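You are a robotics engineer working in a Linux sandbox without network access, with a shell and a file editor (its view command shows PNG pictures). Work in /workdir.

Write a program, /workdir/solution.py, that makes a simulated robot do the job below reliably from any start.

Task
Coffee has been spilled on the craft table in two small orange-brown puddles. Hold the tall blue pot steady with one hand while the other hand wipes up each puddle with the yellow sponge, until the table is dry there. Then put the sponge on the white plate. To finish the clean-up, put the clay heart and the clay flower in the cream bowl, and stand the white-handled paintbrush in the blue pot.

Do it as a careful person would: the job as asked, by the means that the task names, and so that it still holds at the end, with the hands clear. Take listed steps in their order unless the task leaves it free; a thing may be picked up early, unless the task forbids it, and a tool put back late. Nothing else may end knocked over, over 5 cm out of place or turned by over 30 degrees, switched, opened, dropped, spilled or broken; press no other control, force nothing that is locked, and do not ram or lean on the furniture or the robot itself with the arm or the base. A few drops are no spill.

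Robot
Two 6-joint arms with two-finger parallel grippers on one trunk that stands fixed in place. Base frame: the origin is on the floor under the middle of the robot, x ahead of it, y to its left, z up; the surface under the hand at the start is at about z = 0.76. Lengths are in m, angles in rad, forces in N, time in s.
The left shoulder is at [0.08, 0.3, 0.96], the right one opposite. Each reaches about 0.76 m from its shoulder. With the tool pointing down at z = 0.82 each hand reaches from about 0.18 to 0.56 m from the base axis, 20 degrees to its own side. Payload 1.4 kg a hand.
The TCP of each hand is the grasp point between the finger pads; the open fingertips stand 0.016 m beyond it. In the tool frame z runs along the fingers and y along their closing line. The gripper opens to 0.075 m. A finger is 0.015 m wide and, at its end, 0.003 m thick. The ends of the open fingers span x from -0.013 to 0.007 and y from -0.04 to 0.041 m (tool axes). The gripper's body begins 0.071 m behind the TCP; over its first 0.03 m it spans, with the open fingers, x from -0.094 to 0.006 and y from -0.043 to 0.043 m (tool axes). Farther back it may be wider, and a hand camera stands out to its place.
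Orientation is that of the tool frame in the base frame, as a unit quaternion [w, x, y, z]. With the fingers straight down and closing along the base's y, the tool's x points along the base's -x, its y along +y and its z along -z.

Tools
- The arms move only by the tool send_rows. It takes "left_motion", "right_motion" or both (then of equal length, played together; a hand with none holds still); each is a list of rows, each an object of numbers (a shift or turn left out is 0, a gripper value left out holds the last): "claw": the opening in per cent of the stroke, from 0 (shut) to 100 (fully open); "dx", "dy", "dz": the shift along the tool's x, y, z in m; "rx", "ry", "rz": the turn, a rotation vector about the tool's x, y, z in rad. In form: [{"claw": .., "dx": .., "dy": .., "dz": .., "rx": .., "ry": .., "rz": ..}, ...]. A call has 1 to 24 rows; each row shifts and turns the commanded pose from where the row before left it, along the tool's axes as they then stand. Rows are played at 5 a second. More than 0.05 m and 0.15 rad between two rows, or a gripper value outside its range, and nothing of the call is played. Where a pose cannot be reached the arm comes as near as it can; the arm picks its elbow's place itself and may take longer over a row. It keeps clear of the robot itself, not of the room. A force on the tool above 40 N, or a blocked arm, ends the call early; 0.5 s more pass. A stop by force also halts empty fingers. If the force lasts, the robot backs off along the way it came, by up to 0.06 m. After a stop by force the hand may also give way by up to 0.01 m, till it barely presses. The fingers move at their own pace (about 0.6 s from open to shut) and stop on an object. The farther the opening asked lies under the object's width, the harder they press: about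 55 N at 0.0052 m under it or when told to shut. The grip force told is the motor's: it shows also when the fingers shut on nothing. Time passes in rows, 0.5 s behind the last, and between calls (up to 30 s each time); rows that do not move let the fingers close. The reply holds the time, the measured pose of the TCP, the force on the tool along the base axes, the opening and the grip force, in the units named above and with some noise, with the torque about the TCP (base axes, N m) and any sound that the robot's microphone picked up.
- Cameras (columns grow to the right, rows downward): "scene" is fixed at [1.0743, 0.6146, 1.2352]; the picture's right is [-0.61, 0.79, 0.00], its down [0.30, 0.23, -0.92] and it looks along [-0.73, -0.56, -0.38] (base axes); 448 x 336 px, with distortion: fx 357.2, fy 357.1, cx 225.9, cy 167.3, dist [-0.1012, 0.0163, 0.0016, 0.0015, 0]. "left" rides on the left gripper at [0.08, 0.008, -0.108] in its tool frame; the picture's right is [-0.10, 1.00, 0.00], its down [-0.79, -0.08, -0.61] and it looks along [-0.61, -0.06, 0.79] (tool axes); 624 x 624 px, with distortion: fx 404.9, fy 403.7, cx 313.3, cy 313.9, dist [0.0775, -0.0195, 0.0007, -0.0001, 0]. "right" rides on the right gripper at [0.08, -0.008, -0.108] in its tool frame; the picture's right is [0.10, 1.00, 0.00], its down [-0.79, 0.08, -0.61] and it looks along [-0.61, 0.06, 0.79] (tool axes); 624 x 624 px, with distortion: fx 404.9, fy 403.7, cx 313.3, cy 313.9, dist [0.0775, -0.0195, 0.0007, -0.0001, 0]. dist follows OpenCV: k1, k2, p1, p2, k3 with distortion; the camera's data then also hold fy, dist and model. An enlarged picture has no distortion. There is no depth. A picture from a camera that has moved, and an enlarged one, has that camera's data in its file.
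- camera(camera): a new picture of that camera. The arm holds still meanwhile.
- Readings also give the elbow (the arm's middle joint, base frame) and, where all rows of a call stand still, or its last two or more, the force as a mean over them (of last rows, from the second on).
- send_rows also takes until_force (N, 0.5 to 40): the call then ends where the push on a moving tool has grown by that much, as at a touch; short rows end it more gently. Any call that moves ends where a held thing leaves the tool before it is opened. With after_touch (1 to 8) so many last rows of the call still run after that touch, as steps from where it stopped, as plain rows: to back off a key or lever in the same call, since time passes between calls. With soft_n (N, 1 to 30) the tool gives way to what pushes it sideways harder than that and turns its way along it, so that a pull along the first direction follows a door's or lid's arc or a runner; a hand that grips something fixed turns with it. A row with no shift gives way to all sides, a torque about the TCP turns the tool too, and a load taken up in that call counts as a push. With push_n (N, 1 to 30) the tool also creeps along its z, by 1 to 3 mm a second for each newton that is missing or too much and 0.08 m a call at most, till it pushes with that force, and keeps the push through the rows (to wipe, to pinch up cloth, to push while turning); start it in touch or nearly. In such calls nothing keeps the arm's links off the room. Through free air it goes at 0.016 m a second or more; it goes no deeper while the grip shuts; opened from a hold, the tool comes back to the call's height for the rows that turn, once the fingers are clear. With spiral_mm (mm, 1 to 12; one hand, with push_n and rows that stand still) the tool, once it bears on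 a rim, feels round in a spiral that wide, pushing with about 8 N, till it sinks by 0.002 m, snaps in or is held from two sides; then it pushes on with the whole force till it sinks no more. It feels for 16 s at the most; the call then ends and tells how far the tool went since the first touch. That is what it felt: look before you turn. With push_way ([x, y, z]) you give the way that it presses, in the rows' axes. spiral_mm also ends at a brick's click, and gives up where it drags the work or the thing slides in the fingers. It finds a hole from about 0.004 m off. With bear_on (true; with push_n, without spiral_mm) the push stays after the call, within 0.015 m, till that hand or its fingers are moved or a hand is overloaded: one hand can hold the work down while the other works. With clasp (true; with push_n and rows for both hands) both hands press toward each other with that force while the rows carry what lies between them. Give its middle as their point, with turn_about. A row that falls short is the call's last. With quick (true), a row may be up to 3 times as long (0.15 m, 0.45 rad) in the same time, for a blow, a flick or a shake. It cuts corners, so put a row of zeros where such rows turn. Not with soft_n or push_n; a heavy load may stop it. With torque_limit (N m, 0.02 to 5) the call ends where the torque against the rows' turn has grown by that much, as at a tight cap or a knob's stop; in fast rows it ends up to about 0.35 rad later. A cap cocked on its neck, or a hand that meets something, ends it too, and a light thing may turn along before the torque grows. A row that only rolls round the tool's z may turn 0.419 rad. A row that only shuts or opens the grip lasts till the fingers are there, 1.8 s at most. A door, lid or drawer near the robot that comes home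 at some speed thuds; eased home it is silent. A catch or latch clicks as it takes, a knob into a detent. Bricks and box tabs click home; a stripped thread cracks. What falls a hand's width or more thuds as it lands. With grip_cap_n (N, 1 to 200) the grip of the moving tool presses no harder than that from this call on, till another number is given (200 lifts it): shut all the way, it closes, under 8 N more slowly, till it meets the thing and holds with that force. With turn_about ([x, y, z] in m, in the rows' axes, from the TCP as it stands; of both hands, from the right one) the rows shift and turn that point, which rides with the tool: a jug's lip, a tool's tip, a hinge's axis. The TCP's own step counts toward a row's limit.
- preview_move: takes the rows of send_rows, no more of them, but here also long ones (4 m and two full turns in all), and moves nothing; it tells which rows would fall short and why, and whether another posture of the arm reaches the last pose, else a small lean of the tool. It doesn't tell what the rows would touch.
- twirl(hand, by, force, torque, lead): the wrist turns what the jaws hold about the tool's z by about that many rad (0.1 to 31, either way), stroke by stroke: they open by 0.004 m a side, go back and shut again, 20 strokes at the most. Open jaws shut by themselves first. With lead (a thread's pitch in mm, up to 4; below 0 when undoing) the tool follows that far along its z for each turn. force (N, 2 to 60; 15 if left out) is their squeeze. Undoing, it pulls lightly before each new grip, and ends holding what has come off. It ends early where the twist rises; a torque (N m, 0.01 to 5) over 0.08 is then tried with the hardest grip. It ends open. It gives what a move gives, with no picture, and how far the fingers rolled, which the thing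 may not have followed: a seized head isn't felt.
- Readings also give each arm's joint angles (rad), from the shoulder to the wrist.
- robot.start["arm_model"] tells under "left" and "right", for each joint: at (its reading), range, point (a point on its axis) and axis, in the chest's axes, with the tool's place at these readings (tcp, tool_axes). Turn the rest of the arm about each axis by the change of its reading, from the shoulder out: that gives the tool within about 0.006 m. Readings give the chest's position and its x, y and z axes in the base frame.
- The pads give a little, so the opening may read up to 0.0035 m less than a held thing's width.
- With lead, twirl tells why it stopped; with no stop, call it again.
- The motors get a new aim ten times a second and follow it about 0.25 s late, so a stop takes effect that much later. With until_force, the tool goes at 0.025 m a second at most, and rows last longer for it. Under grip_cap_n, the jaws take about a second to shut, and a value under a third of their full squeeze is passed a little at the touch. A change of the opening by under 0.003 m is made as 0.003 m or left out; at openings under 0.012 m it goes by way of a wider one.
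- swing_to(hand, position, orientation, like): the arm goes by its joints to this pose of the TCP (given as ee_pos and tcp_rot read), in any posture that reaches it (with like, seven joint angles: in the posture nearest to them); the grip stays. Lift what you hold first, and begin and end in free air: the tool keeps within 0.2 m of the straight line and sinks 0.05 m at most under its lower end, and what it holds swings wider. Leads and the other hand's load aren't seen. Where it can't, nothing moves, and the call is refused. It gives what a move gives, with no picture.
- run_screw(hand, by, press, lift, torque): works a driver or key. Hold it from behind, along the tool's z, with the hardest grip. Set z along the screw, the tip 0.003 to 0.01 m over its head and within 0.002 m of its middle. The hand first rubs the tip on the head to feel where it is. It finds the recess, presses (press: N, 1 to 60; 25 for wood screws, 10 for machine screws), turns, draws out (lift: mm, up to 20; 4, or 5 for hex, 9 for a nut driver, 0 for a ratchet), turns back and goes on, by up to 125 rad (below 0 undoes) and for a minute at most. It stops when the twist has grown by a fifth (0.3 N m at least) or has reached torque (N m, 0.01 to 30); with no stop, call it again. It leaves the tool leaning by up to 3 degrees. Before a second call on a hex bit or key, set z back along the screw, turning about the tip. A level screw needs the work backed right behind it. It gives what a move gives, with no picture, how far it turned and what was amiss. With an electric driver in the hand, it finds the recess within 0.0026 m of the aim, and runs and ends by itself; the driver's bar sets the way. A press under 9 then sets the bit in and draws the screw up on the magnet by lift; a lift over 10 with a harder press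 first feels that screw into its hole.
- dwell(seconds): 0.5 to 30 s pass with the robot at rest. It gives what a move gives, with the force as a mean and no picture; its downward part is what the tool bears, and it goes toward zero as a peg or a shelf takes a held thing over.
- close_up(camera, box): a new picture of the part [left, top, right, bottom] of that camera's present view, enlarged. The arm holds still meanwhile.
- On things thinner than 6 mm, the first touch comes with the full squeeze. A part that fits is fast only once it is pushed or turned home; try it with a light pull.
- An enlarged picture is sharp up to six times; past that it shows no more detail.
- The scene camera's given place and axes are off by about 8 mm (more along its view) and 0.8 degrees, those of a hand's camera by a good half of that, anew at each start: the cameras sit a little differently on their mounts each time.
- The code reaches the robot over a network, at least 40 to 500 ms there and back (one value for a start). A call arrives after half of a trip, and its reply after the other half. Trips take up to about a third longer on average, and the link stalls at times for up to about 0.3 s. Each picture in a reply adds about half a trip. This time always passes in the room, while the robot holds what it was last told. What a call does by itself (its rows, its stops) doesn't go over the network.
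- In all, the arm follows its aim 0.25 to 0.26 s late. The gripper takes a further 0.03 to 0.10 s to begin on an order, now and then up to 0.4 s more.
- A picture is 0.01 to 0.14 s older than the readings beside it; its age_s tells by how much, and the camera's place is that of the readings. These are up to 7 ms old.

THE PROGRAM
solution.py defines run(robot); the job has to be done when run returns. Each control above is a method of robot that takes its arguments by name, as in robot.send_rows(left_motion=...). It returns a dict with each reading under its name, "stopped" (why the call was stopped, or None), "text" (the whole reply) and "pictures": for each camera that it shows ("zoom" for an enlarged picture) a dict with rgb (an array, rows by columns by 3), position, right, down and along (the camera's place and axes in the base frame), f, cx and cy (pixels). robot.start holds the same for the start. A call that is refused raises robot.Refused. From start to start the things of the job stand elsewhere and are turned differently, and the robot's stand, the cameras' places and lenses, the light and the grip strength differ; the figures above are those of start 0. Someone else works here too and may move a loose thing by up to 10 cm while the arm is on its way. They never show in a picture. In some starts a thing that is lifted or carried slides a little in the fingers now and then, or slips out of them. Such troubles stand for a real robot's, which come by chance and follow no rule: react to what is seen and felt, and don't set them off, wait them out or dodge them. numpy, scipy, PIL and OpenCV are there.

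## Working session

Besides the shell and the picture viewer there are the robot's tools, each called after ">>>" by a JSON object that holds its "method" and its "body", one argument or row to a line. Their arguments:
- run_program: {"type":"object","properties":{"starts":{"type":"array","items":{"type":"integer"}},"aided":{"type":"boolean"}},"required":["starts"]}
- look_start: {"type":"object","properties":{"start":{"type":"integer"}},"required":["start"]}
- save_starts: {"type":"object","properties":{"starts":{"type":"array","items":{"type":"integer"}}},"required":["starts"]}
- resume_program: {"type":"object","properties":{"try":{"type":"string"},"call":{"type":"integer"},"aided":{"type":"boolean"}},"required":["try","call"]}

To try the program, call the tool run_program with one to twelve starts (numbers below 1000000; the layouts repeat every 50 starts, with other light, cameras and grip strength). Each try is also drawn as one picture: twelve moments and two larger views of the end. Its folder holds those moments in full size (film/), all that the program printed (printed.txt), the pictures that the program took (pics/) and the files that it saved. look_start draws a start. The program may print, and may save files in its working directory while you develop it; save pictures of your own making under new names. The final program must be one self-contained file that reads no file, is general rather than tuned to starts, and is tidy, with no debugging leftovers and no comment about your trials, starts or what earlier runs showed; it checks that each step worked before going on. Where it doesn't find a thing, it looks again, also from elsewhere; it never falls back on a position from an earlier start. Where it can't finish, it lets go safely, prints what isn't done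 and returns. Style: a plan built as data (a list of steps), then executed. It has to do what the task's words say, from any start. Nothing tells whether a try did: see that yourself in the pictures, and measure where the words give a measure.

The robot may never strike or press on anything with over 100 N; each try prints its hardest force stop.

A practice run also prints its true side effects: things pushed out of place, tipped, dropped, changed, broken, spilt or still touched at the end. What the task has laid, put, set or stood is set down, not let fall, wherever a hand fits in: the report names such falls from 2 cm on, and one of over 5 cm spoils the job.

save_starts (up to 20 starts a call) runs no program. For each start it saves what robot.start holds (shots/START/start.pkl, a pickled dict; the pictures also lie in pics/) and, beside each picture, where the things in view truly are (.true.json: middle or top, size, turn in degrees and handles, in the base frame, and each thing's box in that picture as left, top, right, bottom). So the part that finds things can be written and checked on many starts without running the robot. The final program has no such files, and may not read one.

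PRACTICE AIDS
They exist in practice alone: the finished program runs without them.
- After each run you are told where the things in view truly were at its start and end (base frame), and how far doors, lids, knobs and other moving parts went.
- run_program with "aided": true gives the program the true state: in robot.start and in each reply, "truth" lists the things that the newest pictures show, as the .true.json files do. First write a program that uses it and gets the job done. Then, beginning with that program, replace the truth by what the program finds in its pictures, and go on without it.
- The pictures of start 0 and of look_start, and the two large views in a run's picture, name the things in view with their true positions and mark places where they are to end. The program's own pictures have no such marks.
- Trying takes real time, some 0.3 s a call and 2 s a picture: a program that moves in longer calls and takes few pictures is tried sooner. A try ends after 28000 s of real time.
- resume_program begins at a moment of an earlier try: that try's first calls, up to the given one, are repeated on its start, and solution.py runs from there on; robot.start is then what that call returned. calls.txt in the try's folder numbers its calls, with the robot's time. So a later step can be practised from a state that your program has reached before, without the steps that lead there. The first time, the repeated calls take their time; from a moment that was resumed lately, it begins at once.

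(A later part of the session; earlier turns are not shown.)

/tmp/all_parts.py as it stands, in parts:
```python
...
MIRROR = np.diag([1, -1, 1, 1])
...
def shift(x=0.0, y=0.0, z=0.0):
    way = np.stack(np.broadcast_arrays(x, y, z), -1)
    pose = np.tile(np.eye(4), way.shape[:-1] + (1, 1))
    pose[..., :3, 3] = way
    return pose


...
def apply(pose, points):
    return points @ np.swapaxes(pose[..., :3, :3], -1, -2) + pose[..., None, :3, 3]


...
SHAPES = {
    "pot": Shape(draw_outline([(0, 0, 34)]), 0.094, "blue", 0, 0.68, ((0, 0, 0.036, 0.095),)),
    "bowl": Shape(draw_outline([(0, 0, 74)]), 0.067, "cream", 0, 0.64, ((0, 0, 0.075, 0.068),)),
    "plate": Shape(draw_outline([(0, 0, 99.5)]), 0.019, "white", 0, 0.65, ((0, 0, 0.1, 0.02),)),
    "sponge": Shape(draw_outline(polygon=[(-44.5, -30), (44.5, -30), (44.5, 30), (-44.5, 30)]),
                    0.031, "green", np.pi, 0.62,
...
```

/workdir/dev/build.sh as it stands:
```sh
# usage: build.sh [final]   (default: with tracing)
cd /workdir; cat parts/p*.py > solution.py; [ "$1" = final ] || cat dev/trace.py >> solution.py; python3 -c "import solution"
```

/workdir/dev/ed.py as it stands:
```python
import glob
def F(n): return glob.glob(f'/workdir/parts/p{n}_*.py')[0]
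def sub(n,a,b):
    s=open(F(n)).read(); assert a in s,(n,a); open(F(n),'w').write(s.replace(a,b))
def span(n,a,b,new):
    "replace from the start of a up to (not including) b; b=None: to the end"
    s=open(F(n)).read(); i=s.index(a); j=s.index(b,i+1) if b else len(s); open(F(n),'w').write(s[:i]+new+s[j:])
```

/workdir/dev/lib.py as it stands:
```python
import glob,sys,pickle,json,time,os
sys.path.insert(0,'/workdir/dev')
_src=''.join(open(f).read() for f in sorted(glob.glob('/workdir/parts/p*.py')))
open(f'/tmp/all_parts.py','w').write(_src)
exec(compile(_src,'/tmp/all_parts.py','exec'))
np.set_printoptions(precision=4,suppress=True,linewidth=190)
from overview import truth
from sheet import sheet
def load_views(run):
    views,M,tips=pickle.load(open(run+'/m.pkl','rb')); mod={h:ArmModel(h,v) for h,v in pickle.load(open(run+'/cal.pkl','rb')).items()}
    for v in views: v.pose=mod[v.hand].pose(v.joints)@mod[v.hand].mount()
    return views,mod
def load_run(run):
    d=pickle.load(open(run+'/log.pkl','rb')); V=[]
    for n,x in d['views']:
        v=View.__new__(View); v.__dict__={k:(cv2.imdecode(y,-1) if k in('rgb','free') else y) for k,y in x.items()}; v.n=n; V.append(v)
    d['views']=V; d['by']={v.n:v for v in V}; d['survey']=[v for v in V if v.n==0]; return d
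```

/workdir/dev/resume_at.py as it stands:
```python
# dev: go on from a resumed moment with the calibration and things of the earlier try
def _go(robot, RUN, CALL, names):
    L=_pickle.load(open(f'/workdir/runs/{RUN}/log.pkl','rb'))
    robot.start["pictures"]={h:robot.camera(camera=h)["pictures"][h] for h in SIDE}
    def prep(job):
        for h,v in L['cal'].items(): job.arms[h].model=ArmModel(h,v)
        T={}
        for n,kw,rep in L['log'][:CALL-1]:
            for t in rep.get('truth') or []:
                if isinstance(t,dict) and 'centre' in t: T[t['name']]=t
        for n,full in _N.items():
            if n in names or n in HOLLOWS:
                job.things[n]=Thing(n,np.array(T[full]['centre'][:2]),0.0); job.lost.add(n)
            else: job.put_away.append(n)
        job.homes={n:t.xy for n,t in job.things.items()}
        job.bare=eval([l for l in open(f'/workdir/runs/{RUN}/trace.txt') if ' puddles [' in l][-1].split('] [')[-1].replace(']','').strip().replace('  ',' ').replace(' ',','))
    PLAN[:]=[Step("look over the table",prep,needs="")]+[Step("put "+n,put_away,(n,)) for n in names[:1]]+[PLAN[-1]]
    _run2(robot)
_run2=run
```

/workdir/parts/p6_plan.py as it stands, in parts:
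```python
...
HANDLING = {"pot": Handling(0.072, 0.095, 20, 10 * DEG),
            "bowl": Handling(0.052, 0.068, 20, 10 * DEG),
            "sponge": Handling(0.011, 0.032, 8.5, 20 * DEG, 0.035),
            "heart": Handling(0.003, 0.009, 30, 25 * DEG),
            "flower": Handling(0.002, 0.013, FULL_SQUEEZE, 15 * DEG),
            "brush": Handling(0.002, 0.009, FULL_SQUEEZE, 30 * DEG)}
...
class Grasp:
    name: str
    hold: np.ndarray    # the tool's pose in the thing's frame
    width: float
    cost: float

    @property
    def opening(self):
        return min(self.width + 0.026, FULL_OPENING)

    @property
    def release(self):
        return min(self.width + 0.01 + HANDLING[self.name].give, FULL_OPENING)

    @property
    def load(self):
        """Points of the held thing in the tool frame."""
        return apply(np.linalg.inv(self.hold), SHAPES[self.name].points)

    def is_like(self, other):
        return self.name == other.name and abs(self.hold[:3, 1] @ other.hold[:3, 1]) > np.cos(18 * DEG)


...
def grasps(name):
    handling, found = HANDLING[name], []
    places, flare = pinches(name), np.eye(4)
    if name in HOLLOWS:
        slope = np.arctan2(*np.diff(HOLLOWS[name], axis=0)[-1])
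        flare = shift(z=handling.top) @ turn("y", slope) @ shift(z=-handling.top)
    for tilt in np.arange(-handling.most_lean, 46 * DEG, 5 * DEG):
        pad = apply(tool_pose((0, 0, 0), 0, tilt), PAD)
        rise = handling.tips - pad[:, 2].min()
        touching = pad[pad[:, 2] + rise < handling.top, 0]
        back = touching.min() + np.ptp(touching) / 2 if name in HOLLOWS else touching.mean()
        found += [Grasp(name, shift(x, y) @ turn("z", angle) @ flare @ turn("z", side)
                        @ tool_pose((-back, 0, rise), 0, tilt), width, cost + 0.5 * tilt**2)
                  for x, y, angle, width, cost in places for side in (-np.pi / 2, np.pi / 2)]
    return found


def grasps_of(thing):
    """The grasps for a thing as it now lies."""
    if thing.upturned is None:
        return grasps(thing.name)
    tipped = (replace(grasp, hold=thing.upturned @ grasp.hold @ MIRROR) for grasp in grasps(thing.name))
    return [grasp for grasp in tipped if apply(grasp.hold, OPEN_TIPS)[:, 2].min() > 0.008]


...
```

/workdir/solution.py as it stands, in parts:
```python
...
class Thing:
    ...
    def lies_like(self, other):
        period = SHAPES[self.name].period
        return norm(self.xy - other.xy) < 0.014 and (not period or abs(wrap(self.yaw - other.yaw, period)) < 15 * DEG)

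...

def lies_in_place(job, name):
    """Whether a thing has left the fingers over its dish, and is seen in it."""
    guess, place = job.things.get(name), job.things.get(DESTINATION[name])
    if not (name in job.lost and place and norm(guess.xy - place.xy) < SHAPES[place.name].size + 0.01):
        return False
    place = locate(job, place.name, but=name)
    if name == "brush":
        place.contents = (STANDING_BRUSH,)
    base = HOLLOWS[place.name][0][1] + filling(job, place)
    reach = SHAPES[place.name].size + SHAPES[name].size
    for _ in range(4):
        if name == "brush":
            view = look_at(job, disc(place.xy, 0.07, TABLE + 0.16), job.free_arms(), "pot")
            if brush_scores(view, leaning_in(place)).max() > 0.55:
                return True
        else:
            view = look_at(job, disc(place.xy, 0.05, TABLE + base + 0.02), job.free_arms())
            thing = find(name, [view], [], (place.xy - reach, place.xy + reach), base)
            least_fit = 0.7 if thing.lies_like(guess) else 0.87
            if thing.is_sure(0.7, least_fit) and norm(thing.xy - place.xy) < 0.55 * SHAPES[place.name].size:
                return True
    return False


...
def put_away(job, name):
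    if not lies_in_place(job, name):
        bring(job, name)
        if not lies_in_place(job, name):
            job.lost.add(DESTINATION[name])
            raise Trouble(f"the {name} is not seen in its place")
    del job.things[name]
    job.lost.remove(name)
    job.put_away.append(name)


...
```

View /workdir/runs/025_start53/film.png

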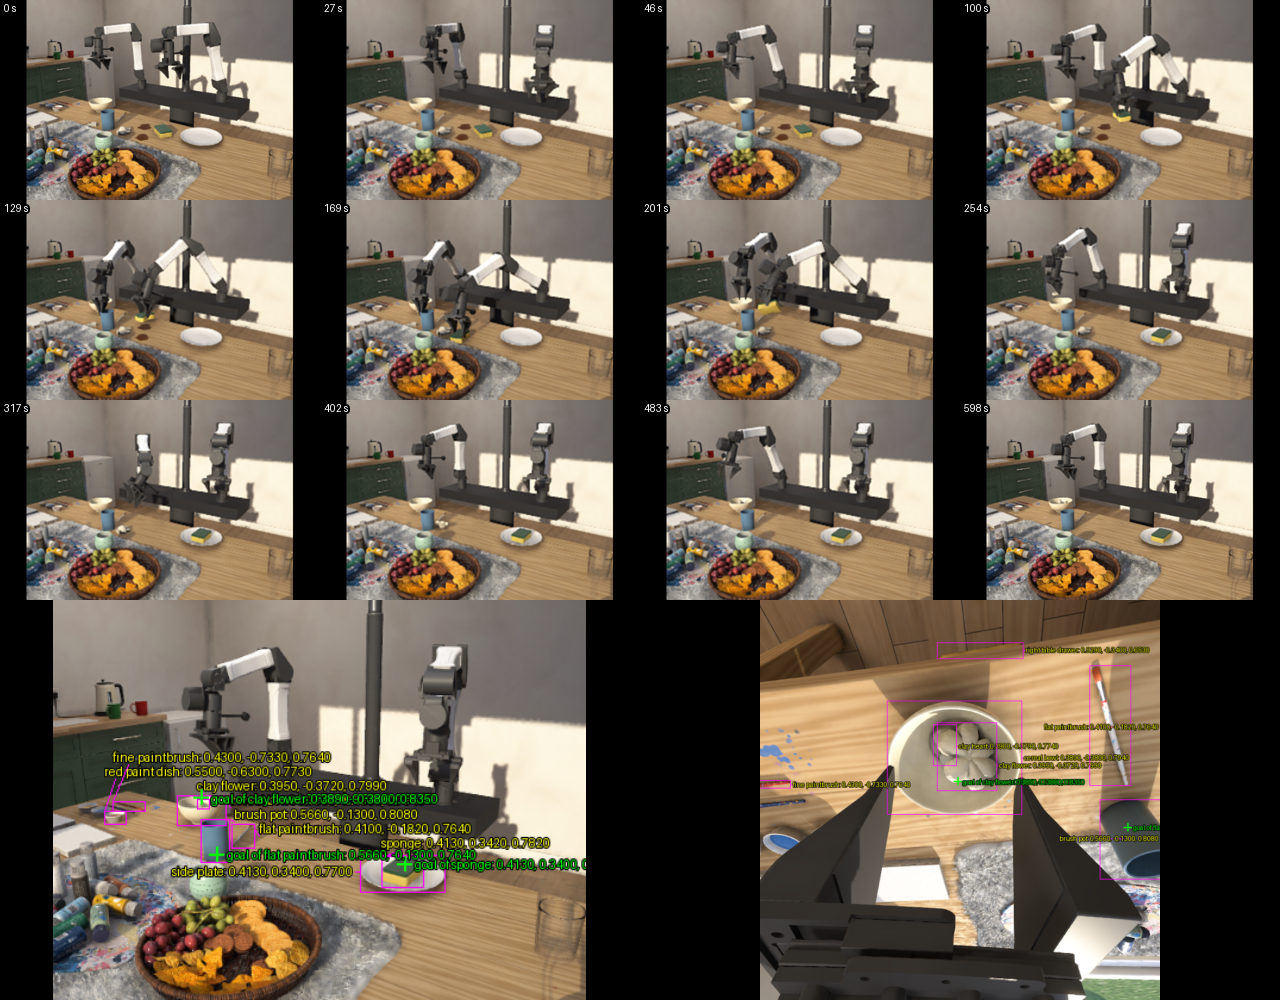

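```bash
cd /workdir && awk -F'[][]' '$2>=186 && $2<=215' runs/021_start138/trace.txt | cut -c1-150; cat dev/t_slip.py
```

```text
[187]    held w53.3 F38.4
[188]    inhand flower [-2. -5.  7.] tilt 155 1 w 0.0533 at [ 0.567 -0.236  0.848]
[189]    inhand flower [ 0. -3.  4.] tilt 161 10 w 0.0533 at [ 0.571 -0.404  0.934]
[191]    see bowl(0.596,-0.422,0) s0.96 v0.56
[193]    see bowl(0.596,-0.422,0) s0.76 v0.53
[195]    see bowl(0.596,-0.422,0) s0.61 v0.55
[196]      slide miss [0.3 0.1 0.9]
[197]      slide miss [-0.2  0.5 -1.7]
[198]      slide miss [1.1 0.  3.2]
[200]      slide miss [-0.2  0.4  1.4]
[201]    TRUTH moved flower [ 0.603 -0.422  0.799] [ 0.596 -0.424  0.793] -75.0 137
[204]    see flower(0.609,-0.422,-46) s0.36 v0.99
[206]    see flower(0.604,-0.422,-42) s0.42 v0.99
[208]    see flower(0.607,-0.422,-46) s0.37 v0.99
[210]    see flower(0.604,-0.422,-42) s0.41 v0.99
[212]    see bowl(0.595,-0.423,0) s0.87 v1.00
[214]    see flower(0.604,-0.419,-41) s0.40 v1.00
from lib import *
import re
name=sys.argv[1]; N=dict(flower='clay flower',heart='clay heart',brush='flat paintbrush',sponge='sponge')[name]
for run in sorted(glob.glob('runs/0[12]*')):
    if not os.path.exists(run+'/trace.txt') or run<'runs/'+(sys.argv[2:] or ['014'])[0]: continue
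    T=open(run+'/trace.txt').read(); d=None
    for m in re.finditer(r'grasp %s (\w+) w(\d+) tilt(\S+) c\S+ \[\s*(\S+)\s+(\S+?)\s*\]\n(?:\[.*see.*\n|.*TRUTH.*\n)*\[(\d+)\]    held w(\S+) F(\S+)\n((?:.*\n){1,3})'%name,T):
        d=d or pickle.load(open(run+'/log.pkl','rb')); n=int(m[6]); h=m[1]
        class R: start=d['log'][n-1][2]
        a=Arm(R,h); a.model=ArmModel(h,d['cal'][h]); t=next((t for t in R.start.get('truth') or [] if t['name']==N),None)
        G=min(grasps(name),key=lambda g:abs(np.degrees(np.arcsin(-g.hold[2,0]))-float(m[3]))+1e3*norm(g.hold[:2,3]-[float(m[4]),float(m[5])]))
        rel=''
        if t and 'yaw' in t:
            P=np.linalg.inv(shift(*t['centre'][:2],TABLE)@turn('z',t['yaw']*DEG))@a.pose; e=(P-G.hold)[:3,3]; y=G.hold[:3,1]; f=np.cross(y,[0,0,1])
            rel=f'fwd {e@f*1e3:4.0f} side {e@y*1e3:4.0f} up {e[2]*1e3:4.1f} bank {np.degrees(P[2,1]):4.1f}'
        nx=d['log'][n][2]
        t0=next((t for t in d['log'][n-4][2].get('truth') or [] if t['name']==N),None)
        if t and t0: rel+=f" moved {(np.array(t['centre'])-t0['centre'])@a.pose[:3,1]*1e3:3.0f} {t.get('yaw',0)-t0.get('yaw',0):3.0f}"
        print(run[5:].ljust(13),h[0],'w',m[2],'ang',f'{np.degrees(np.arctan2(G.hold[1,1],G.hold[0,1])):4.0f}','t',m[3].rjust(3),'held',m[7],m[8],rel,'after',nx[h+'_grip_width'],nx[h+'_finger_force'],'SLIP' if 'left the tool' in m[9] or 'come up' in m[9] else '')
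```

```bash
cd /workdir && python3 - <<'EOF'
import sys; sys.path.insert(0,'dev')
from ed import *
sub(8,'def lies_in_place(job, name):','def lies_in_place(job, name, just_set_down=False):')
sub(8,'least_fit = 0.7 if thing.lies_like(guess) else 0.87','least_fit = 0.7 if just_set_down or thing.lies_like(guess) else 0.87')
sub(8,'''        if not lies_in_place(job, name):
            job.lost.add''','''        if not lies_in_place(job, name, just_set_down=True):
            job.lost.add''')
EOF
sh dev/build.sh; cat dev/resume_at.py >> solution.py; echo 'def run(robot): _go(robot,"021_start138",175,["flower","brush"])' >> solution.py
```

```text
(no output)
```

>>> {"method": "resume_program", "body": {
  "try": "021_start138",
  "call": 175,
  "aided": true
}}

```text
start 138: the program ran to its end; ended at 570 s after 89 calls; force stops 0; side effects: none; picture: runs/026_start138/film.png
truly, at the start (base frame, m): brush pot middle [0.563, -0.092, 0.808], turned 180.0 degrees; sponge middle [0.534, 0.138, 0.776]; side plate middle [0.554, 0.414, 0.77], turned -147.0 degrees; clay heart middle [0.69, -0.225, 0.766], turned 180.0 degrees; cereal bowl middle [0.595, -0.422, 0.794], turned 102.0 degrees; clay flower middle [0.658, -0.133, 0.777], turned -13.0 degrees; flat paintbrush middle [0.603, -0.299, 0.764], turned 1.0 degrees; brush pot top [0.563, -0.092, 0.764], turned 180.0 degrees
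truly, at the end (base frame, m): brush pot middle [0.565, -0.089, 0.808], turned 177.0 degrees; sponge middle [0.552, 0.413, 0.782]; side plate middle [0.554, 0.414, 0.77], turned -147.0 degrees; clay heart middle [0.596, -0.421, 0.774], turned -120.0 degrees; cereal bowl middle [0.595, -0.422, 0.794], turned 101.0 degrees; clay flower middle [0.583, -0.432, 0.793], turned -148.0 degrees; flat paintbrush middle [0.604, -0.301, 0.764], turned 2.0 degrees; brush pot top [0.565, -0.089, 0.764], turned 177.0 degrees
truly, parts that move: left table drawer slides from 0 (shut) to 330 (open) mm: 0 at the start, 0 to 0 on the way, 0 at the end; right table drawer slides from 0 (shut) to 330 (open) mm: 0 at the start, 0 to 0 on the way, 0 at the end; raw sienna bottle flip lid turns from 0 (shut) to 150 (open) degrees: 0 at the start, 0 to 0 on the way, 0 at the end; silver bottle flip lid turns from 0 (shut) to 150 (open) degrees: -0 at the start, -0 to -0 on the way, -0 at the end
put flower: the bowl is not seen where it was
put flower: the bowl is not seen where it was
All done.
cpu 33 MB 306
```

```bash
cd /workdir && grep -v "flower(-\?0.0" runs/026_start138/trace.txt | cut -c1-170 | head -70
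```

```text
[0] STEP look over the table
[0] STEP put flower
[2]    see pot(0.565,-0.084,0) s1.10 v1.00
[4]    see bowl(0.596,-0.425,0) s0.88 v1.00
[6]    see plate(0.554,0.416,0) s0.82 v1.00
[8]    see flower(0.587,-0.246,87) s0.62 v1.00
[11]    see brush(0.603,-0.301,3) s0.81 v1.00
[13] REARRANGE flower
[19]    TRUTH moved flower [ 0.588 -0.258  0.774] [ 0.536 -0.245  0.774] -123.0 153
[20]    TRUTH moved flower [ 0.536 -0.245  0.774] [ 0.529 -0.243  0.774] -123.0 153
[23]    see flower(0.526,-0.236,82) s0.59 v1.00
[24] grasp flower right w48 tilt36 c2.3 [-0.02  -0.015]
[33]    held w45.1 F57.8
[34]    inhand flower [-1. -7.  5.] tilt 156 1 w 0.0451 at [ 0.495 -0.222  0.85 ]
[35]    inhand flower [-1. -6.  0.] tilt 156 1 w 0.0451 at [ 0.576 -0.421  0.882]
[37]    see bowl(0.594,-0.423,0) s0.44 v0.20
[37]    see bowl(0.713,-0.467,0) s0.48 v0.76
[39]    see bowl(0.595,-0.424,0) s0.32 v0.38
[39]    see bowl(0.711,-0.434,0) s0.55 v0.65
put flower: the bowl is not seen where it was
[43]    see bowl(0.730,-0.593,0) s0.56 v0.78
[44]    inhand flower [ -3. -10.  -3.] tilt 126 49 w 0.0451 at [ 0.609 -0.467  1.156]
[46]    see bowl(0.760,-0.590,0) s0.60 v0.70
[49]    see bowl(0.588,-0.423,0) s0.81 v0.98
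[51]    see brush(0.601,-0.297,4) s0.91 v1.00
[52]    inhand flower [-3. -9.  2.] tilt 155 1 w 0.0451 at [ 0.582 -0.429  0.871]
[53]    see bowl(0.594,-0.419,0) s0.54 v0.15
[53]    see bowl(0.730,-0.469,0) s0.50 v0.79
[55]    see bowl(0.593,-0.417,0) s0.26 v0.37
[55]    see bowl(0.682,-0.464,0) s0.48 v0.76
put flower: the bowl is not seen where it was
[61]    see bowl(0.728,-0.592,0) s0.55 v0.75
[62]    inhand flower [ -3. -11.  -2.] tilt 127 49 w 0.0451 at [ 0.606 -0.466  1.151]
[64]    see bowl(0.759,-0.590,0) s0.60 v0.70
[67]    see bowl(0.586,-0.423,0) s0.83 v0.97
[69]    see brush(0.598,-0.300,3) s0.70 v1.00
[70]    inhand flower [-3. -9.  2.] tilt 155 1 w 0.0451 at [ 0.58  -0.429  0.872]
[71]    see bowl(0.593,-0.418,0) s0.57 v0.15
[71]    see bowl(0.730,-0.469,0) s0.51 v0.80
[73]    see bowl(0.595,-0.419,0) s0.26 v0.41
[73]    see bowl(0.682,-0.439,0) s0.55 v0.65
[75]    see bowl(0.596,-0.422,0) s0.68 v0.53
[76]      slide miss [-0.7  0.5  0.6]
[77]      slide miss [ 0.8 -0.1  3.4]
[79]      slide miss [-1.4  0.8 -1.2]
[80]      slide miss [-0.4  0.4 -0.1]
[84]    see flower(0.583,-0.422,140) s0.40 v1.00
[84] STEP take the hands clear
All done.
```

```bash
cd /workdir && cat dev/show.py; python3 dev/show.py 026_start138 400 37 39 43 49
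```

```text
# show.py RUN W n n n ... (call numbers; none = all looks) -> /tmp/a.png
from lib import *
def tile(ims,W,out='/tmp/a.png'):
    ims=[cv2.resize(i,(W,W),interpolation=cv2.INTER_AREA) for i in ims]; c=min(len(ims),1900//W); ims+=[ims[0]*0]*(-len(ims)%c)
    cv2.imwrite(out,np.vstack([np.hstack(ims[k:k+c]) for k in range(0,len(ims),c)]))
def marked(v,t=''):
    im=v.rgb[...,::-1].copy(); cv2.drawContours(im,cv2.findContours(v.free,cv2.RETR_LIST,1)[0],-1,(255,0,255),1); cv2.putText(im,f'{t}{v.n}',(5,35),0,1.2,(0,255,0),3); return im
if __name__=='__main__':
    d=load_run('runs/'+sys.argv[1]); N=list(map(int,sys.argv[3:]))
    tile([marked(v) for v in d['views'] if (v.n in N if N else v.n)],int(sys.argv[2]))
```

View /tmp/a.png

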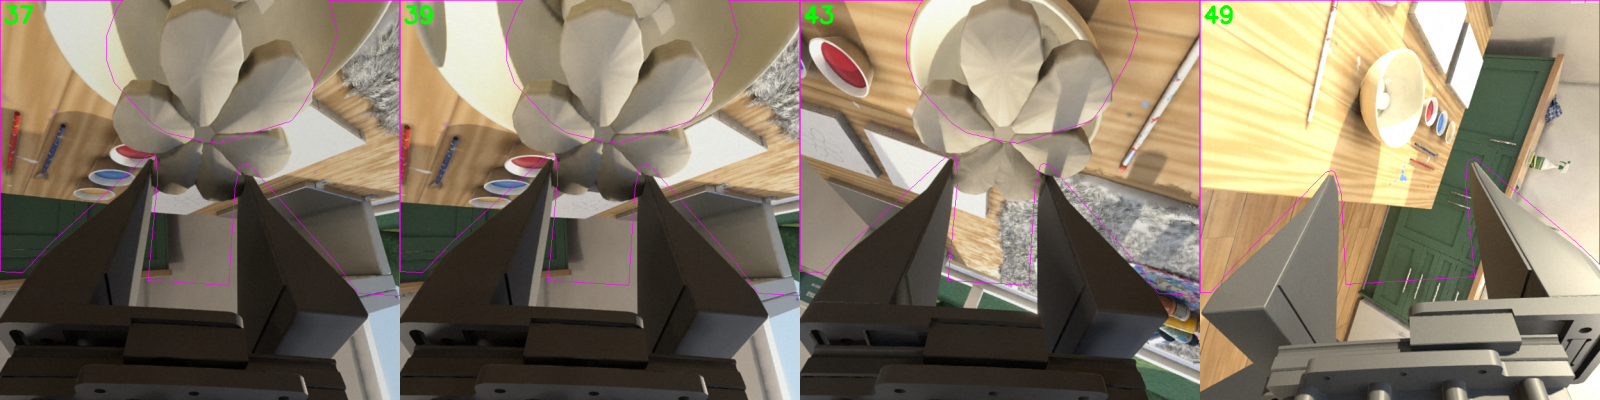

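```bash
cd /workdir && python3 - <<'EOF'
import sys; sys.path.insert(0,'dev')
from ed import *
sub(6,'''    name: str
    hold: np.ndarray    # the tool's pose in the thing's frame
''','''    name: str
    points: np.ndarray  # of the thing, in its frame
    hold: np.ndarray    # the tool's pose in the thing's frame
''')
sub(6,'return apply(np.linalg.inv(self.hold), SHAPES[self.name].points)','return apply(np.linalg.inv(self.hold), self.points)')
sub(6,'handling, found = HANDLING[name], []','handling, points, found = HANDLING[name], SHAPES[name].points, []')
sub(6,'found += [Grasp(name, shift(x, y)','found += [Grasp(name, points, shift(x, y)')
sub(6,'''    tipped = (replace(grasp, hold=thing.upturned @ grasp.hold @ MIRROR) for grasp in grasps(thing.name))
''','''    tipped = (replace(grasp, points=apply(thing.upturned, grasp.points), hold=thing.upturned @ grasp.hold @ MIRROR)
              for grasp in grasps(thing.name))
''')
EOF
grep -n "Grasp(" parts/*.py dev/*.py; sh dev/build.sh
```

```text
parts/p6_plan.py:94:        found += [Grasp(name, points, shift(x, y) @ turn("z", angle) @ flare @ turn("z", side)
dev/t_in2.py:11:        v=look(J,w); arm.grasp=Grasp('brush',e['hold'],.007,0)
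```

>>> {"method": "run_program", "body": {
  "starts": [150,153,156,157,162,167,170,173,177,180,186,188],
  "aided": true
}}

```text
start 150: the program ran to its end; ended at 361 s after 179 calls; force stops 0; side effects: none; picture: runs/027_start150/film.png
truly, at the start (base frame, m): brush pot middle [0.402, -0.208, 0.808], turned 84.0 degrees; sponge middle [0.461, 0.083, 0.776]; side plate middle [0.417, 0.313, 0.77], turned 26.0 degrees; clay heart middle [0.59, -0.275, 0.766], turned 180.0 degrees; cereal bowl middle [0.439, -0.463, 0.794], turned -68.0 degrees; clay flower middle [0.556, -0.115, 0.777], turned -118.0 degrees; flat paintbrush middle [0.397, -0.325, 0.764], turned 177.0 degrees; brush pot top [0.402, -0.208, 0.764], turned 84.0 degrees
truly, at the end (base frame, m): brush pot middle [0.4, -0.206, 0.808], turned 87.0 degrees; sponge middle [0.415, 0.316, 0.782]; side plate middle [0.417, 0.313, 0.77], turned 26.0 degrees; clay heart middle [0.438, -0.466, 0.774], turned -178.0 degrees; cereal bowl middle [0.437, -0.465, 0.794], turned -67.0 degrees; clay flower middle [0.44, -0.466, 0.798], turned -139.0 degrees; flat paintbrush middle [0.411, -0.224, 0.845], turned -48.0 degrees; brush pot top [0.4, -0.206, 0.764], turned 87.0 degrees; right table drawer middle [0.529, -0.39, 0.653], slid to 0.0 (shut 0.0, open 0.33); tumbler middle [0.54, 0.66, 0.806], turned 180.0 degrees
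truly, parts that move: silver bottle flip lid turns from 0 (shut) to 150 (open) degrees: -0 at the start, -0 to -0 on the way, -0 at the end; raw sienna bottle flip lid turns from 0 (shut) to 150 (open) degrees: 0 at the start, 0 to 0 on the way, 0 at the end; right table drawer slides from 0 (shut) to 330 (open) mm: 0 at the start, 0 to 0 on the way, 0 at the end
All done.
cpu 62 MB 401

start 153: the program ran to its end; ended at 508 s after 251 calls; force stops 0; side effects: none; picture: runs/027_start153/film.png
truly, at the start (base frame, m): brush pot middle [0.565, -0.129, 0.808], turned -41.0 degrees; sponge middle [0.46, 0.152, 0.776]; side plate middle [0.413, 0.34, 0.77], turned -100.0 degrees; clay heart middle [0.59, -0.225, 0.766], turned 180.0 degrees; cereal bowl middle [0.389, -0.38, 0.794], turned -6.0 degrees; clay flower middle [0.558, -0.022, 0.777], turned 88.0 degrees; flat paintbrush middle [0.41, -0.182, 0.764], turned -156.0 degrees; brush pot top [0.565, -0.129, 0.764], turned -41.0 degrees; fine paintbrush middle [0.43, -0.733, 0.764], turned -89.0 degrees; red paint dish middle [0.55, -0.63, 0.773], turned 180.0 degrees; wide paintbrush middle [0.47, -0.733, 0.764], turned -89.0 degrees
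truly, at the end (base frame, m): brush pot middle [0.566, -0.126, 0.808], turned -44.0 degrees; sponge middle [0.412, 0.342, 0.782]; side plate middle [0.413, 0.34, 0.77], turned -100.0 degrees; clay heart middle [0.387, -0.38, 0.774], turned -62.0 degrees; cereal bowl middle [0.389, -0.38, 0.794], turned -7.0 degrees; clay flower middle [0.393, -0.379, 0.798], turned 174.0 degrees; flat paintbrush middle [0.56, -0.146, 0.845], turned -100.0 degrees; brush pot top [0.566, -0.126, 0.764], turned -44.0 degrees; right table drawer middle [0.529, -0.34, 0.653], slid to 0.0 (shut 0.0, open 0.33); red paint dish middle [0.55, -0.63, 0.773], turned 180.0 degrees; fine paintbrush middle [0.43, -0.733, 0.764], turned -89.0 degrees
truly, parts that move: left table drawer slides from 0 (shut) to 330 (open) mm: 0 at the start, 0 to 0 on the way, 0 at the end; right table drawer slides from 0 (shut) to 330 (open) mm: 0 at the start, 0 to 0 on the way, 0 at the end; silver bottle flip lid turns from 0 (shut) to 150 (open) degrees: -0 at the start, -0 to -0 on the way, -0 at the end; raw sienna bottle flip lid turns from 0 (shut) to 150 (open) degrees: 0 at the start, 0 to 0 on the way, 0 at the end; snow white bottle flip lid turns from 0 (shut) to 150 (open) degrees: -0 at the start, -0 to -0 on the way, -0 at the end
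put the clay heart in the bowl: stopped in row 9 (right hand): the held thing left the tool; the commanded pose is now the measured one
put the clay heart in the bowl: stopped in row 12 (right hand): the held thing left the tool; the commanded pose is now the measured one
put the clay flower in the bowl: the fingers did not get round the flower
All done.
cpu 86 MB 371

start 156: the program ran to its end; ended at 381 s after 177 calls; force stops 0; side effects: none; picture: runs/027_start156/film.png
truly, at the start (base frame, m): brush pot middle [0.455, -0.201, 0.808], turned -141.0 degrees; sponge middle [0.548, 0.09, 0.776]; side plate middle [0.548, 0.276, 0.77], turned 115.0 degrees; clay heart middle [0.69, -0.275, 0.766], turned 180.0 degrees; cereal bowl middle [0.542, -0.501, 0.794], turned 129.0 degrees; clay flower middle [0.66, -0.121, 0.777], turned 168.0 degrees; flat paintbrush middle [0.576, -0.36, 0.764], turned 176.0 degrees; brush pot top [0.455, -0.201, 0.764], turned -141.0 degrees
truly, at the end (base frame, m): brush pot middle [0.461, -0.199, 0.808], turned -149.0 degrees; sponge middle [0.546, 0.275, 0.782]; side plate middle [0.548, 0.276, 0.77], turned 115.0 degrees; cereal bowl middle [0.542, -0.502, 0.794], turned 129.0 degrees; clay flower middle [0.546, -0.505, 0.797], turned 178.0 degrees; flat paintbrush middle [0.459, -0.178, 0.845], turned 103.0 degrees; brush pot top [0.461, -0.199, 0.764], turned -149.0 degrees
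truly, parts that move: left table drawer slides from 0 (shut) to 330 (open) mm: 0 at the start, 0 to 0 on the way, 0 at the end; right table drawer slides from 0 (shut) to 330 (open) mm: 0 at the start, 0 to 0 on the way, 0 at the end; silver bottle flip lid turns from 0 (shut) to 150 (open) degrees: -0 at the start, -0 to -0 on the way, -0 at the end; raw sienna bottle flip lid turns from 0 (shut) to 150 (open) degrees: 0 at the start, 0 to 0 on the way, 0 at the end
All done.
cpu 58 MB 394

start 157: the program ran to its end; ended at 430 s after 179 calls; force stops 0; side effects: none; picture: runs/027_start157/film.png
truly, at the start (base frame, m): brush pot middle [0.426, -0.12, 0.808], turned -148.0 degrees; sponge middle [0.498, 0.14, 0.776]; side plate middle [0.582, 0.338, 0.77], turned 84.0 degrees; clay heart middle [0.604, -0.283, 0.766], turned -175.0 degrees; cereal bowl middle [0.521, -0.453, 0.794], turned -16.0 degrees; clay flower middle [0.629, -0.037, 0.777], turned 52.0 degrees; flat paintbrush middle [0.532, -0.142, 0.764], turned 107.0 degrees; brush pot top [0.426, -0.12, 0.764], turned -148.0 degrees
truly, at the end (base frame, m): brush pot middle [0.427, -0.121, 0.808], turned -150.0 degrees; sponge middle [0.582, 0.338, 0.782]; side plate middle [0.582, 0.338, 0.77], turned 84.0 degrees; cereal bowl middle [0.521, -0.453, 0.794], turned -16.0 degrees; clay flower middle [0.521, -0.457, 0.798], turned 15.0 degrees; flat paintbrush middle [0.44, -0.104, 0.845], turned 61.0 degrees; brush pot top [0.427, -0.121, 0.764], turned -150.0 degrees; right table drawer middle [0.579, -0.34, 0.653], slid to 0.0 (shut 0.0, open 0.33)
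truly, parts that move: left table drawer slides from 0 (shut) to 330 (open) mm: 0 at the start, 0 to 0 on the way, 0 at the end; right table drawer slides from 0 (shut) to 330 (open) mm: 0 at the start, 0 to 0 on the way, 0 at the end; silver bottle flip lid turns from 0 (shut) to 150 (open) degrees: -0 at the start, -0 to -0 on the way, -0 at the end; raw sienna bottle flip lid turns from 0 (shut) to 150 (open) degrees: 0 at the start, 0 to 0 on the way, 0 at the end
All done.
cpu 65 MB 374

start 162: the program ran to its end; ended at 465 s after 216 calls; force stops 0; side effects: none; picture: runs/027_start162/film.png
truly, at the start (base frame, m): brush pot middle [0.39, -0.074, 0.808], turned 163.0 degrees; sponge middle [0.517, 0.143, 0.776]; side plate middle [0.459, 0.366, 0.77], turned -153.0 degrees; clay heart middle [0.628, -0.19, 0.766], turned 91.0 degrees; cereal bowl middle [0.437, -0.386, 0.794], turned 41.0 degrees; clay flower middle [0.61, -0.09, 0.777], turned -106.0 degrees; flat paintbrush middle [0.485, -0.239, 0.764], turned 16.0 degrees; brush pot top [0.39, -0.074, 0.764], turned 163.0 degrees; fine paintbrush middle [0.48, -0.733, 0.764], turned -89.0 degrees
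truly, at the end (base frame, m): brush pot middle [0.397, -0.071, 0.808], turned 149.0 degrees; sponge middle [0.457, 0.367, 0.782]; side plate middle [0.459, 0.366, 0.77], turned -153.0 degrees; clay heart middle [0.443, -0.392, 0.774], turned 50.0 degrees; cereal bowl middle [0.437, -0.386, 0.794], turned 41.0 degrees; clay flower middle [0.438, -0.389, 0.798], turned -119.0 degrees; flat paintbrush middle [0.418, -0.073, 0.845], turned -3.0 degrees; brush pot top [0.397, -0.071, 0.764], turned 149.0 degrees; right table drawer middle [0.579, -0.34, 0.653], slid to 0.0 (shut 0.0, open 0.33)
truly, parts that move: left table drawer slides from 0 (shut) to 330 (open) mm: 0 at the start, 0 to 0 on the way, 0 at the end; right table drawer slides from 0 (shut) to 330 (open) mm: 0 at the start, 0 to 0 on the way, 0 at the end; silver bottle flip lid turns from 0 (shut) to 150 (open) degrees: -0 at the start, -0 to -0 on the way, -0 at the end; raw sienna bottle flip lid turns from 0 (shut) to 150 (open) degrees: 0 at the start, 0 to 0 on the way, 0 at the end; snow white bottle flip lid turns from 0 (shut) to 150 (open) degrees: -0 at the start, -0 to -0 on the way, -0 at the end
hold the pot steady: the fingers did not get round the pot
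put the clay flower in the bowl: the flower is not seen where it was
All done.
cpu 82 MB 388

start 167: the program ran to its end; ended at 424 s after 184 calls; force stops 0; side effects: none; picture: runs/027_start167/film.png
truly, at the start (base frame, m): brush pot middle [0.434, -0.096, 0.808], turned -58.0 degrees; sponge middle [0.484, 0.128, 0.776]; side plate middle [0.465, 0.332, 0.77], turned -50.0 degrees; clay heart middle [0.64, -0.225, 0.766], turned 180.0 degrees; cereal bowl middle [0.556, -0.462, 0.794], turned -55.0 degrees; clay flower middle [0.599, -0.124, 0.777], turned 168.0 degrees; flat paintbrush middle [0.463, -0.295, 0.764], turned 16.0 degrees; brush pot top [0.434, -0.096, 0.764], turned -58.0 degrees
truly, at the end (base frame, m): brush pot middle [0.439, -0.092, 0.808], turned -65.0 degrees; sponge middle [0.463, 0.331, 0.782]; side plate middle [0.465, 0.332, 0.77], turned -50.0 degrees; clay heart middle [0.558, -0.461, 0.774], turned 179.0 degrees; cereal bowl middle [0.556, -0.462, 0.794], turned -55.0 degrees; clay flower middle [0.558, -0.467, 0.798], turned 132.0 degrees; flat paintbrush middle [0.448, -0.073, 0.845], turned 64.0 degrees; brush pot top [0.439, -0.092, 0.764], turned -65.0 degrees; right table drawer middle [0.579, -0.34, 0.653], slid to 0.0 (shut 0.0, open 0.33)
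truly, parts that move: left table drawer slides from 0 (shut) to 330 (open) mm: 0 at the start, 0 to 0 on the way, 0 at the end; right table drawer slides from 0 (shut) to 330 (open) mm: 0 at the start, 0 to 0 on the way, 0 at the end; silver bottle flip lid turns from 0 (shut) to 150 (open) degrees: -0 at the start, -0 to -0 on the way, -0 at the end; raw sienna bottle flip lid turns from 0 (shut) to 150 (open) degrees: 0 at the start, 0 to 0 on the way, 0 at the end
All done.
cpu 62 MB 396

start 170: the program ran to its end; ended at 494 s after 205 calls; force stops 0; side effects: none; picture: runs/027_start170/film.png
truly, at the start (base frame, m): brush pot middle [0.438, -0.105, 0.808], turned 19.0 degrees; sponge middle [0.439, 0.131, 0.776]; side plate middle [0.388, 0.333, 0.77], turned -107.0 degrees; clay heart middle [0.59, -0.225, 0.766], turned 180.0 degrees; cereal bowl middle [0.457, -0.396, 0.794], turned 133.0 degrees; clay flower middle [0.471, -0.221, 0.777], turned -127.0 degrees; flat paintbrush middle [0.352, -0.145, 0.764], turned 76.0 degrees; brush pot top [0.438, -0.105, 0.764], turned 19.0 degrees
truly, at the end (base frame, m): brush pot middle [0.53, -0.097, 0.808], turned 24.0 degrees; sponge middle [0.395, 0.331, 0.782]; side plate middle [0.388, 0.333, 0.77], turned -107.0 degrees; clay heart middle [0.458, -0.397, 0.774], turned -179.0 degrees; cereal bowl middle [0.457, -0.396, 0.794], turned 133.0 degrees; clay flower middle [0.454, -0.397, 0.798], turned -120.0 degrees; flat paintbrush middle [0.55, -0.098, 0.845], turned -2.0 degrees; brush pot top [0.53, -0.097, 0.764], turned 24.0 degrees; right table drawer middle [0.529, -0.34, 0.653], slid to 0.0 (shut 0.0, open 0.33); red paint dish middle [0.55, -0.63, 0.773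], turned 180.0 degrees; fine paintbrush middle [0.43, -0.733, 0.764], turned -89.0 degrees
truly, parts that move: left table drawer slides from 0 (shut) to 330 (open) mm: 0 at the start, 0 to 0 on the way, 0 at the end; right table drawer slides from 0 (shut) to 330 (open) mm: 0 at the start, 0 to 0 on the way, 0 at the end; silver bottle flip lid turns from 0 (shut) to 150 (open) degrees: -0 at the start, -0 to -0 on the way, -0 at the end; raw sienna bottle flip lid turns from 0 (shut) to 150 (open) degrees: 0 at the start, 0 to 0 on the way, 0 at the end
hold the pot steady: the pot is not seen where it was
stand the paintbrush in the pot: the brush is not seen in its place
All done.
cpu 82 MB 381

start 173: the program ran to its end; ended at 436 s after 189 calls; force stops 0; side effects: none; picture: runs/027_start173/film.png
truly, at the start (base frame, m): brush pot middle [0.39, -0.065, 0.808], turned 100.0 degrees; sponge middle [0.499, 0.13, 0.776]; side plate middle [0.457, 0.394, 0.77], turned 85.0 degrees; clay heart middle [0.64, -0.225, 0.766], turned 180.0 degrees; cereal bowl middle [0.53, -0.367, 0.794], turned -91.0 degrees; clay flower middle [0.619, -0.053, 0.777], turned 125.0 degrees; flat paintbrush middle [0.378, -0.245, 0.764], turned -113.0 degrees; brush pot top [0.39, -0.065, 0.764], turned 100.0 degrees
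truly, at the end (base frame, m): brush pot middle [0.389, -0.063, 0.808], turned 103.0 degrees; sponge middle [0.457, 0.397, 0.782]; side plate middle [0.457, 0.394, 0.77], turned 85.0 degrees; clay heart middle [0.531, -0.367, 0.774], turned 179.0 degrees; cereal bowl middle [0.53, -0.367, 0.794], turned -91.0 degrees; clay flower middle [0.533, -0.37, 0.798], turned 77.0 degrees; flat paintbrush middle [0.375, -0.048, 0.845], turned 136.0 degrees; brush pot top [0.389, -0.063, 0.764], turned 103.0 degrees; right table drawer middle [0.579, -0.34, 0.653], slid to 0.0 (shut 0.0, open 0.33)
truly, parts that move: left table drawer slides from 0 (shut) to 330 (open) mm: 0 at the start, 0 to 0 on the way, 0 at the end; right table drawer slides from 0 (shut) to 330 (open) mm: 0 at the start, 0 to 0 on the way, 0 at the end; silver bottle flip lid turns from 0 (shut) to 150 (open) degrees: -0 at the start, -0 to -0 on the way, -0 at the end; raw sienna bottle flip lid turns from 0 (shut) to 150 (open) degrees: 0 at the start, 0 to 0 on the way, 0 at the end; snow white bottle flip lid turns from 0 (shut) to 150 (open) degrees: -0 at the start, -0 to -0 on the way, -0 at the end
All done.
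cpu 63 MB 384

start 177: the program ran to its end; ended at 370 s after 184 calls; force stops 0; side effects: none; picture: runs/027_start177/film.png
truly, at the start (base frame, m): brush pot middle [0.472, -0.178, 0.808], turned -155.0 degrees; sponge middle [0.498, 0.09, 0.776]; side plate middle [0.534, 0.326, 0.77], turned -92.0 degrees; clay heart middle [0.64, -0.275, 0.766], turned 180.0 degrees; cereal bowl middle [0.498, -0.508, 0.794], turned -30.0 degrees; clay flower middle [0.609, -0.148, 0.777], turned 56.0 degrees; flat paintbrush middle [0.487, -0.268, 0.764], turned 180.0 degrees; brush pot top [0.472, -0.178, 0.764], turned -155.0 degrees
truly, at the end (base frame, m): brush pot middle [0.472, -0.175, 0.808], turned -156.0 degrees; sponge middle [0.531, 0.327, 0.782]; side plate middle [0.534, 0.326, 0.77], turned -92.0 degrees; cereal bowl middle [0.498, -0.509, 0.794], turned -31.0 degrees; clay flower middle [0.5, -0.509, 0.798], turned 61.0 degrees; flat paintbrush middle [0.46, -0.157, 0.845], turned 139.0 degrees; brush pot top [0.472, -0.175, 0.764], turned -156.0 degrees; right table drawer middle [0.579, -0.39, 0.653], slid to 0.0 (shut 0.0, open 0.33)
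truly, parts that move: left table drawer slides from 0 (shut) to 330 (open) mm: 0 at the start, 0 to 0 on the way, 0 at the end; right table drawer slides from 0 (shut) to 330 (open) mm: 0 at the start, 0 to 0 on the way, 0 at the end; silver bottle flip lid turns from 0 (shut) to 150 (open) degrees: -0 at the start, -0 to -0 on the way, -0 at the end; raw sienna bottle flip lid turns from 0 (shut) to 150 (open) degrees: 0 at the start, 0 to 0 on the way, 0 at the end; snow white bottle flip lid turns from 0 (shut) to 150 (open) degrees: -0 at the start, -0 to -0 on the way, -0 at the end
All done.
cpu 62 MB 398

start 180: the program ran to its end; ended at 482 s after 199 calls; force stops 0; side effects: none; picture: runs/027_start180/film.png
truly, at the start (base frame, m): brush pot middle [0.536, -0.139, 0.808], turned 83.0 degrees; sponge middle [0.488, 0.092, 0.776]; side plate middle [0.565, 0.341, 0.77], turned -66.0 degrees; clay heart middle [0.625, -0.318, 0.766], turned 76.0 degrees; cereal bowl middle [0.518, -0.472, 0.794], turned 137.0 degrees; clay flower middle [0.631, -0.18, 0.777], turned 180.0 degrees; flat paintbrush middle [0.418, -0.257, 0.764], turned -1.0 degrees; brush pot top [0.536, -0.139, 0.764], turned 83.0 degrees
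truly, at the end (base frame, m): brush pot middle [0.538, -0.139, 0.808], turned 80.0 degrees; sponge middle [0.566, 0.342, 0.782]; side plate middle [0.565, 0.341, 0.77], turned -66.0 degrees; clay heart middle [0.518, -0.477, 0.774], turned 46.0 degrees; cereal bowl middle [0.518, -0.472, 0.794], turned 137.0 degrees; clay flower middle [0.52, -0.474, 0.798], turned 134.0 degrees; flat paintbrush middle [0.549, -0.122, 0.845], turned 55.0 degrees; brush pot top [0.538, -0.139, 0.764], turned 80.0 degrees; right table drawer middle [0.579, -0.39, 0.653], slid to 0.0 (shut 0.0, open 0.33)
truly, parts that move: left table drawer slides from 0 (shut) to 330 (open) mm: 0 at the start, 0 to 0 on the way, 0 at the end; right table drawer slides from 0 (shut) to 330 (open) mm: 0 at the start, 0 to 0 on the way, 0 at the end; silver bottle flip lid turns from 0 (shut) to 150 (open) degrees: -0 at the start, -0 to -0 on the way, -0 at the end; raw sienna bottle flip lid turns from 0 (shut) to 150 (open) degrees: 0 at the start, 0 to 0 on the way, 0 at the end; snow white bottle flip lid turns from 0 (shut) to 150 (open) degrees: -0 at the start, -0 to -0 on the way, -0 at the end
All done.
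cpu 86 MB 387

start 186: the program ran to its end; ended at 384 s after 182 calls; force stops 0; side effects: none; picture: runs/027_start186/film.png
truly, at the start (base frame, m): brush pot middle [0.435, -0.133, 0.808], turned -169.0 degrees; sponge middle [0.512, 0.147, 0.776]; side plate middle [0.501, 0.409, 0.77], turned -57.0 degrees; clay heart middle [0.628, -0.248, 0.766], turned -111.0 degrees; cereal bowl middle [0.527, -0.396, 0.794], turned -98.0 degrees; clay flower middle [0.607, -0.083, 0.777], turned -161.0 degrees; flat paintbrush middle [0.424, -0.267, 0.764], turned -18.0 degrees; brush pot top [0.435, -0.133, 0.764], turned -169.0 degrees
truly, at the end (base frame, m): brush pot middle [0.439, -0.132, 0.808], turned -175.0 degrees; sponge middle [0.502, 0.409, 0.782]; side plate middle [0.501, 0.409, 0.77], turned -57.0 degrees; clay heart middle [0.527, -0.396, 0.774], turned -154.0 degrees; cereal bowl middle [0.527, -0.396, 0.794], turned -98.0 degrees; clay flower middle [0.528, -0.401, 0.798], turned 90.0 degrees; flat paintbrush middle [0.46, -0.132, 0.845], turned 4.0 degrees; brush pot top [0.439, -0.132, 0.764], turned -175.0 degrees; right table drawer middle [0.579, -0.34, 0.653], slid to 0.0 (shut 0.0, open 0.33)
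truly, parts that move: left table drawer slides from 0 (shut) to 330 (open) mm: 0 at the start, 0 to 0 on the way, 0 at the end; right table drawer slides from 0 (shut) to 330 (open) mm: 0 at the start, 0 to 0 on the way, 0 at the end; silver bottle flip lid turns from 0 (shut) to 150 (open) degrees: -0 at the start, -0 to -0 on the way, -0 at the end; raw sienna bottle flip lid turns from 0 (shut) to 150 (open) degrees: 0 at the start, 0 to 0 on the way, 0 at the end; snow white bottle flip lid turns from 0 (shut) to 150 (open) degrees: -0 at the start, -0 to -0 on the way, -0 at the end
All done.
cpu 62 MB 373

start 188: the program ran to its end; ended at 447 s after 211 calls; force stops 0; side effects: none; picture: runs/027_start188/film.png
truly, at the start (base frame, m): brush pot middle [0.563, -0.092, 0.808], turned 180.0 degrees; sponge middle [0.534, 0.138, 0.776]; side plate middle [0.554, 0.414, 0.77], turned -147.0 degrees; clay heart middle [0.69, -0.225, 0.766], turned 180.0 degrees; cereal bowl middle [0.595, -0.422, 0.794], turned 102.0 degrees; clay flower middle [0.658, -0.133, 0.777], turned -13.0 degrees; flat paintbrush middle [0.603, -0.299, 0.764], turned 1.0 degrees; brush pot top [0.563, -0.092, 0.764], turned 180.0 degrees
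truly, at the end (base frame, m): brush pot middle [0.559, -0.088, 0.808], turned 180.0 degrees; sponge middle [0.555, 0.414, 0.782]; side plate middle [0.554, 0.414, 0.77], turned -147.0 degrees; cereal bowl middle [0.595, -0.422, 0.794], turned 102.0 degrees; clay flower middle [0.598, -0.421, 0.798], turned -43.0 degrees; flat paintbrush middle [0.572, -0.071, 0.845], turned 62.0 degrees; brush pot top [0.559, -0.088, 0.764], turned 180.0 degrees
truly, parts that move: left table drawer slides from 0 (shut) to 330 (open) mm: 0 at the start, 0 to 0 on the way, 0 at the end; right table drawer slides from 0 (shut) to 330 (open) mm: 0 at the start, 0 to 0 on the way, 0 at the end; raw sienna bottle flip lid turns from 0 (shut) to 150 (open) degrees: 0 at the start, 0 to 0 on the way, 0 at the end; silver bottle flip lid turns from 0 (shut) to 150 (open) degrees: -0 at the start, -0 to -0 on the way, -0 at the end; snow white bottle flip lid turns from 0 (shut) to 150 (open) degrees: -0 at the start, -0 to -0 on the way, -0 at the end
All done.
cpu 66 MB 395
```

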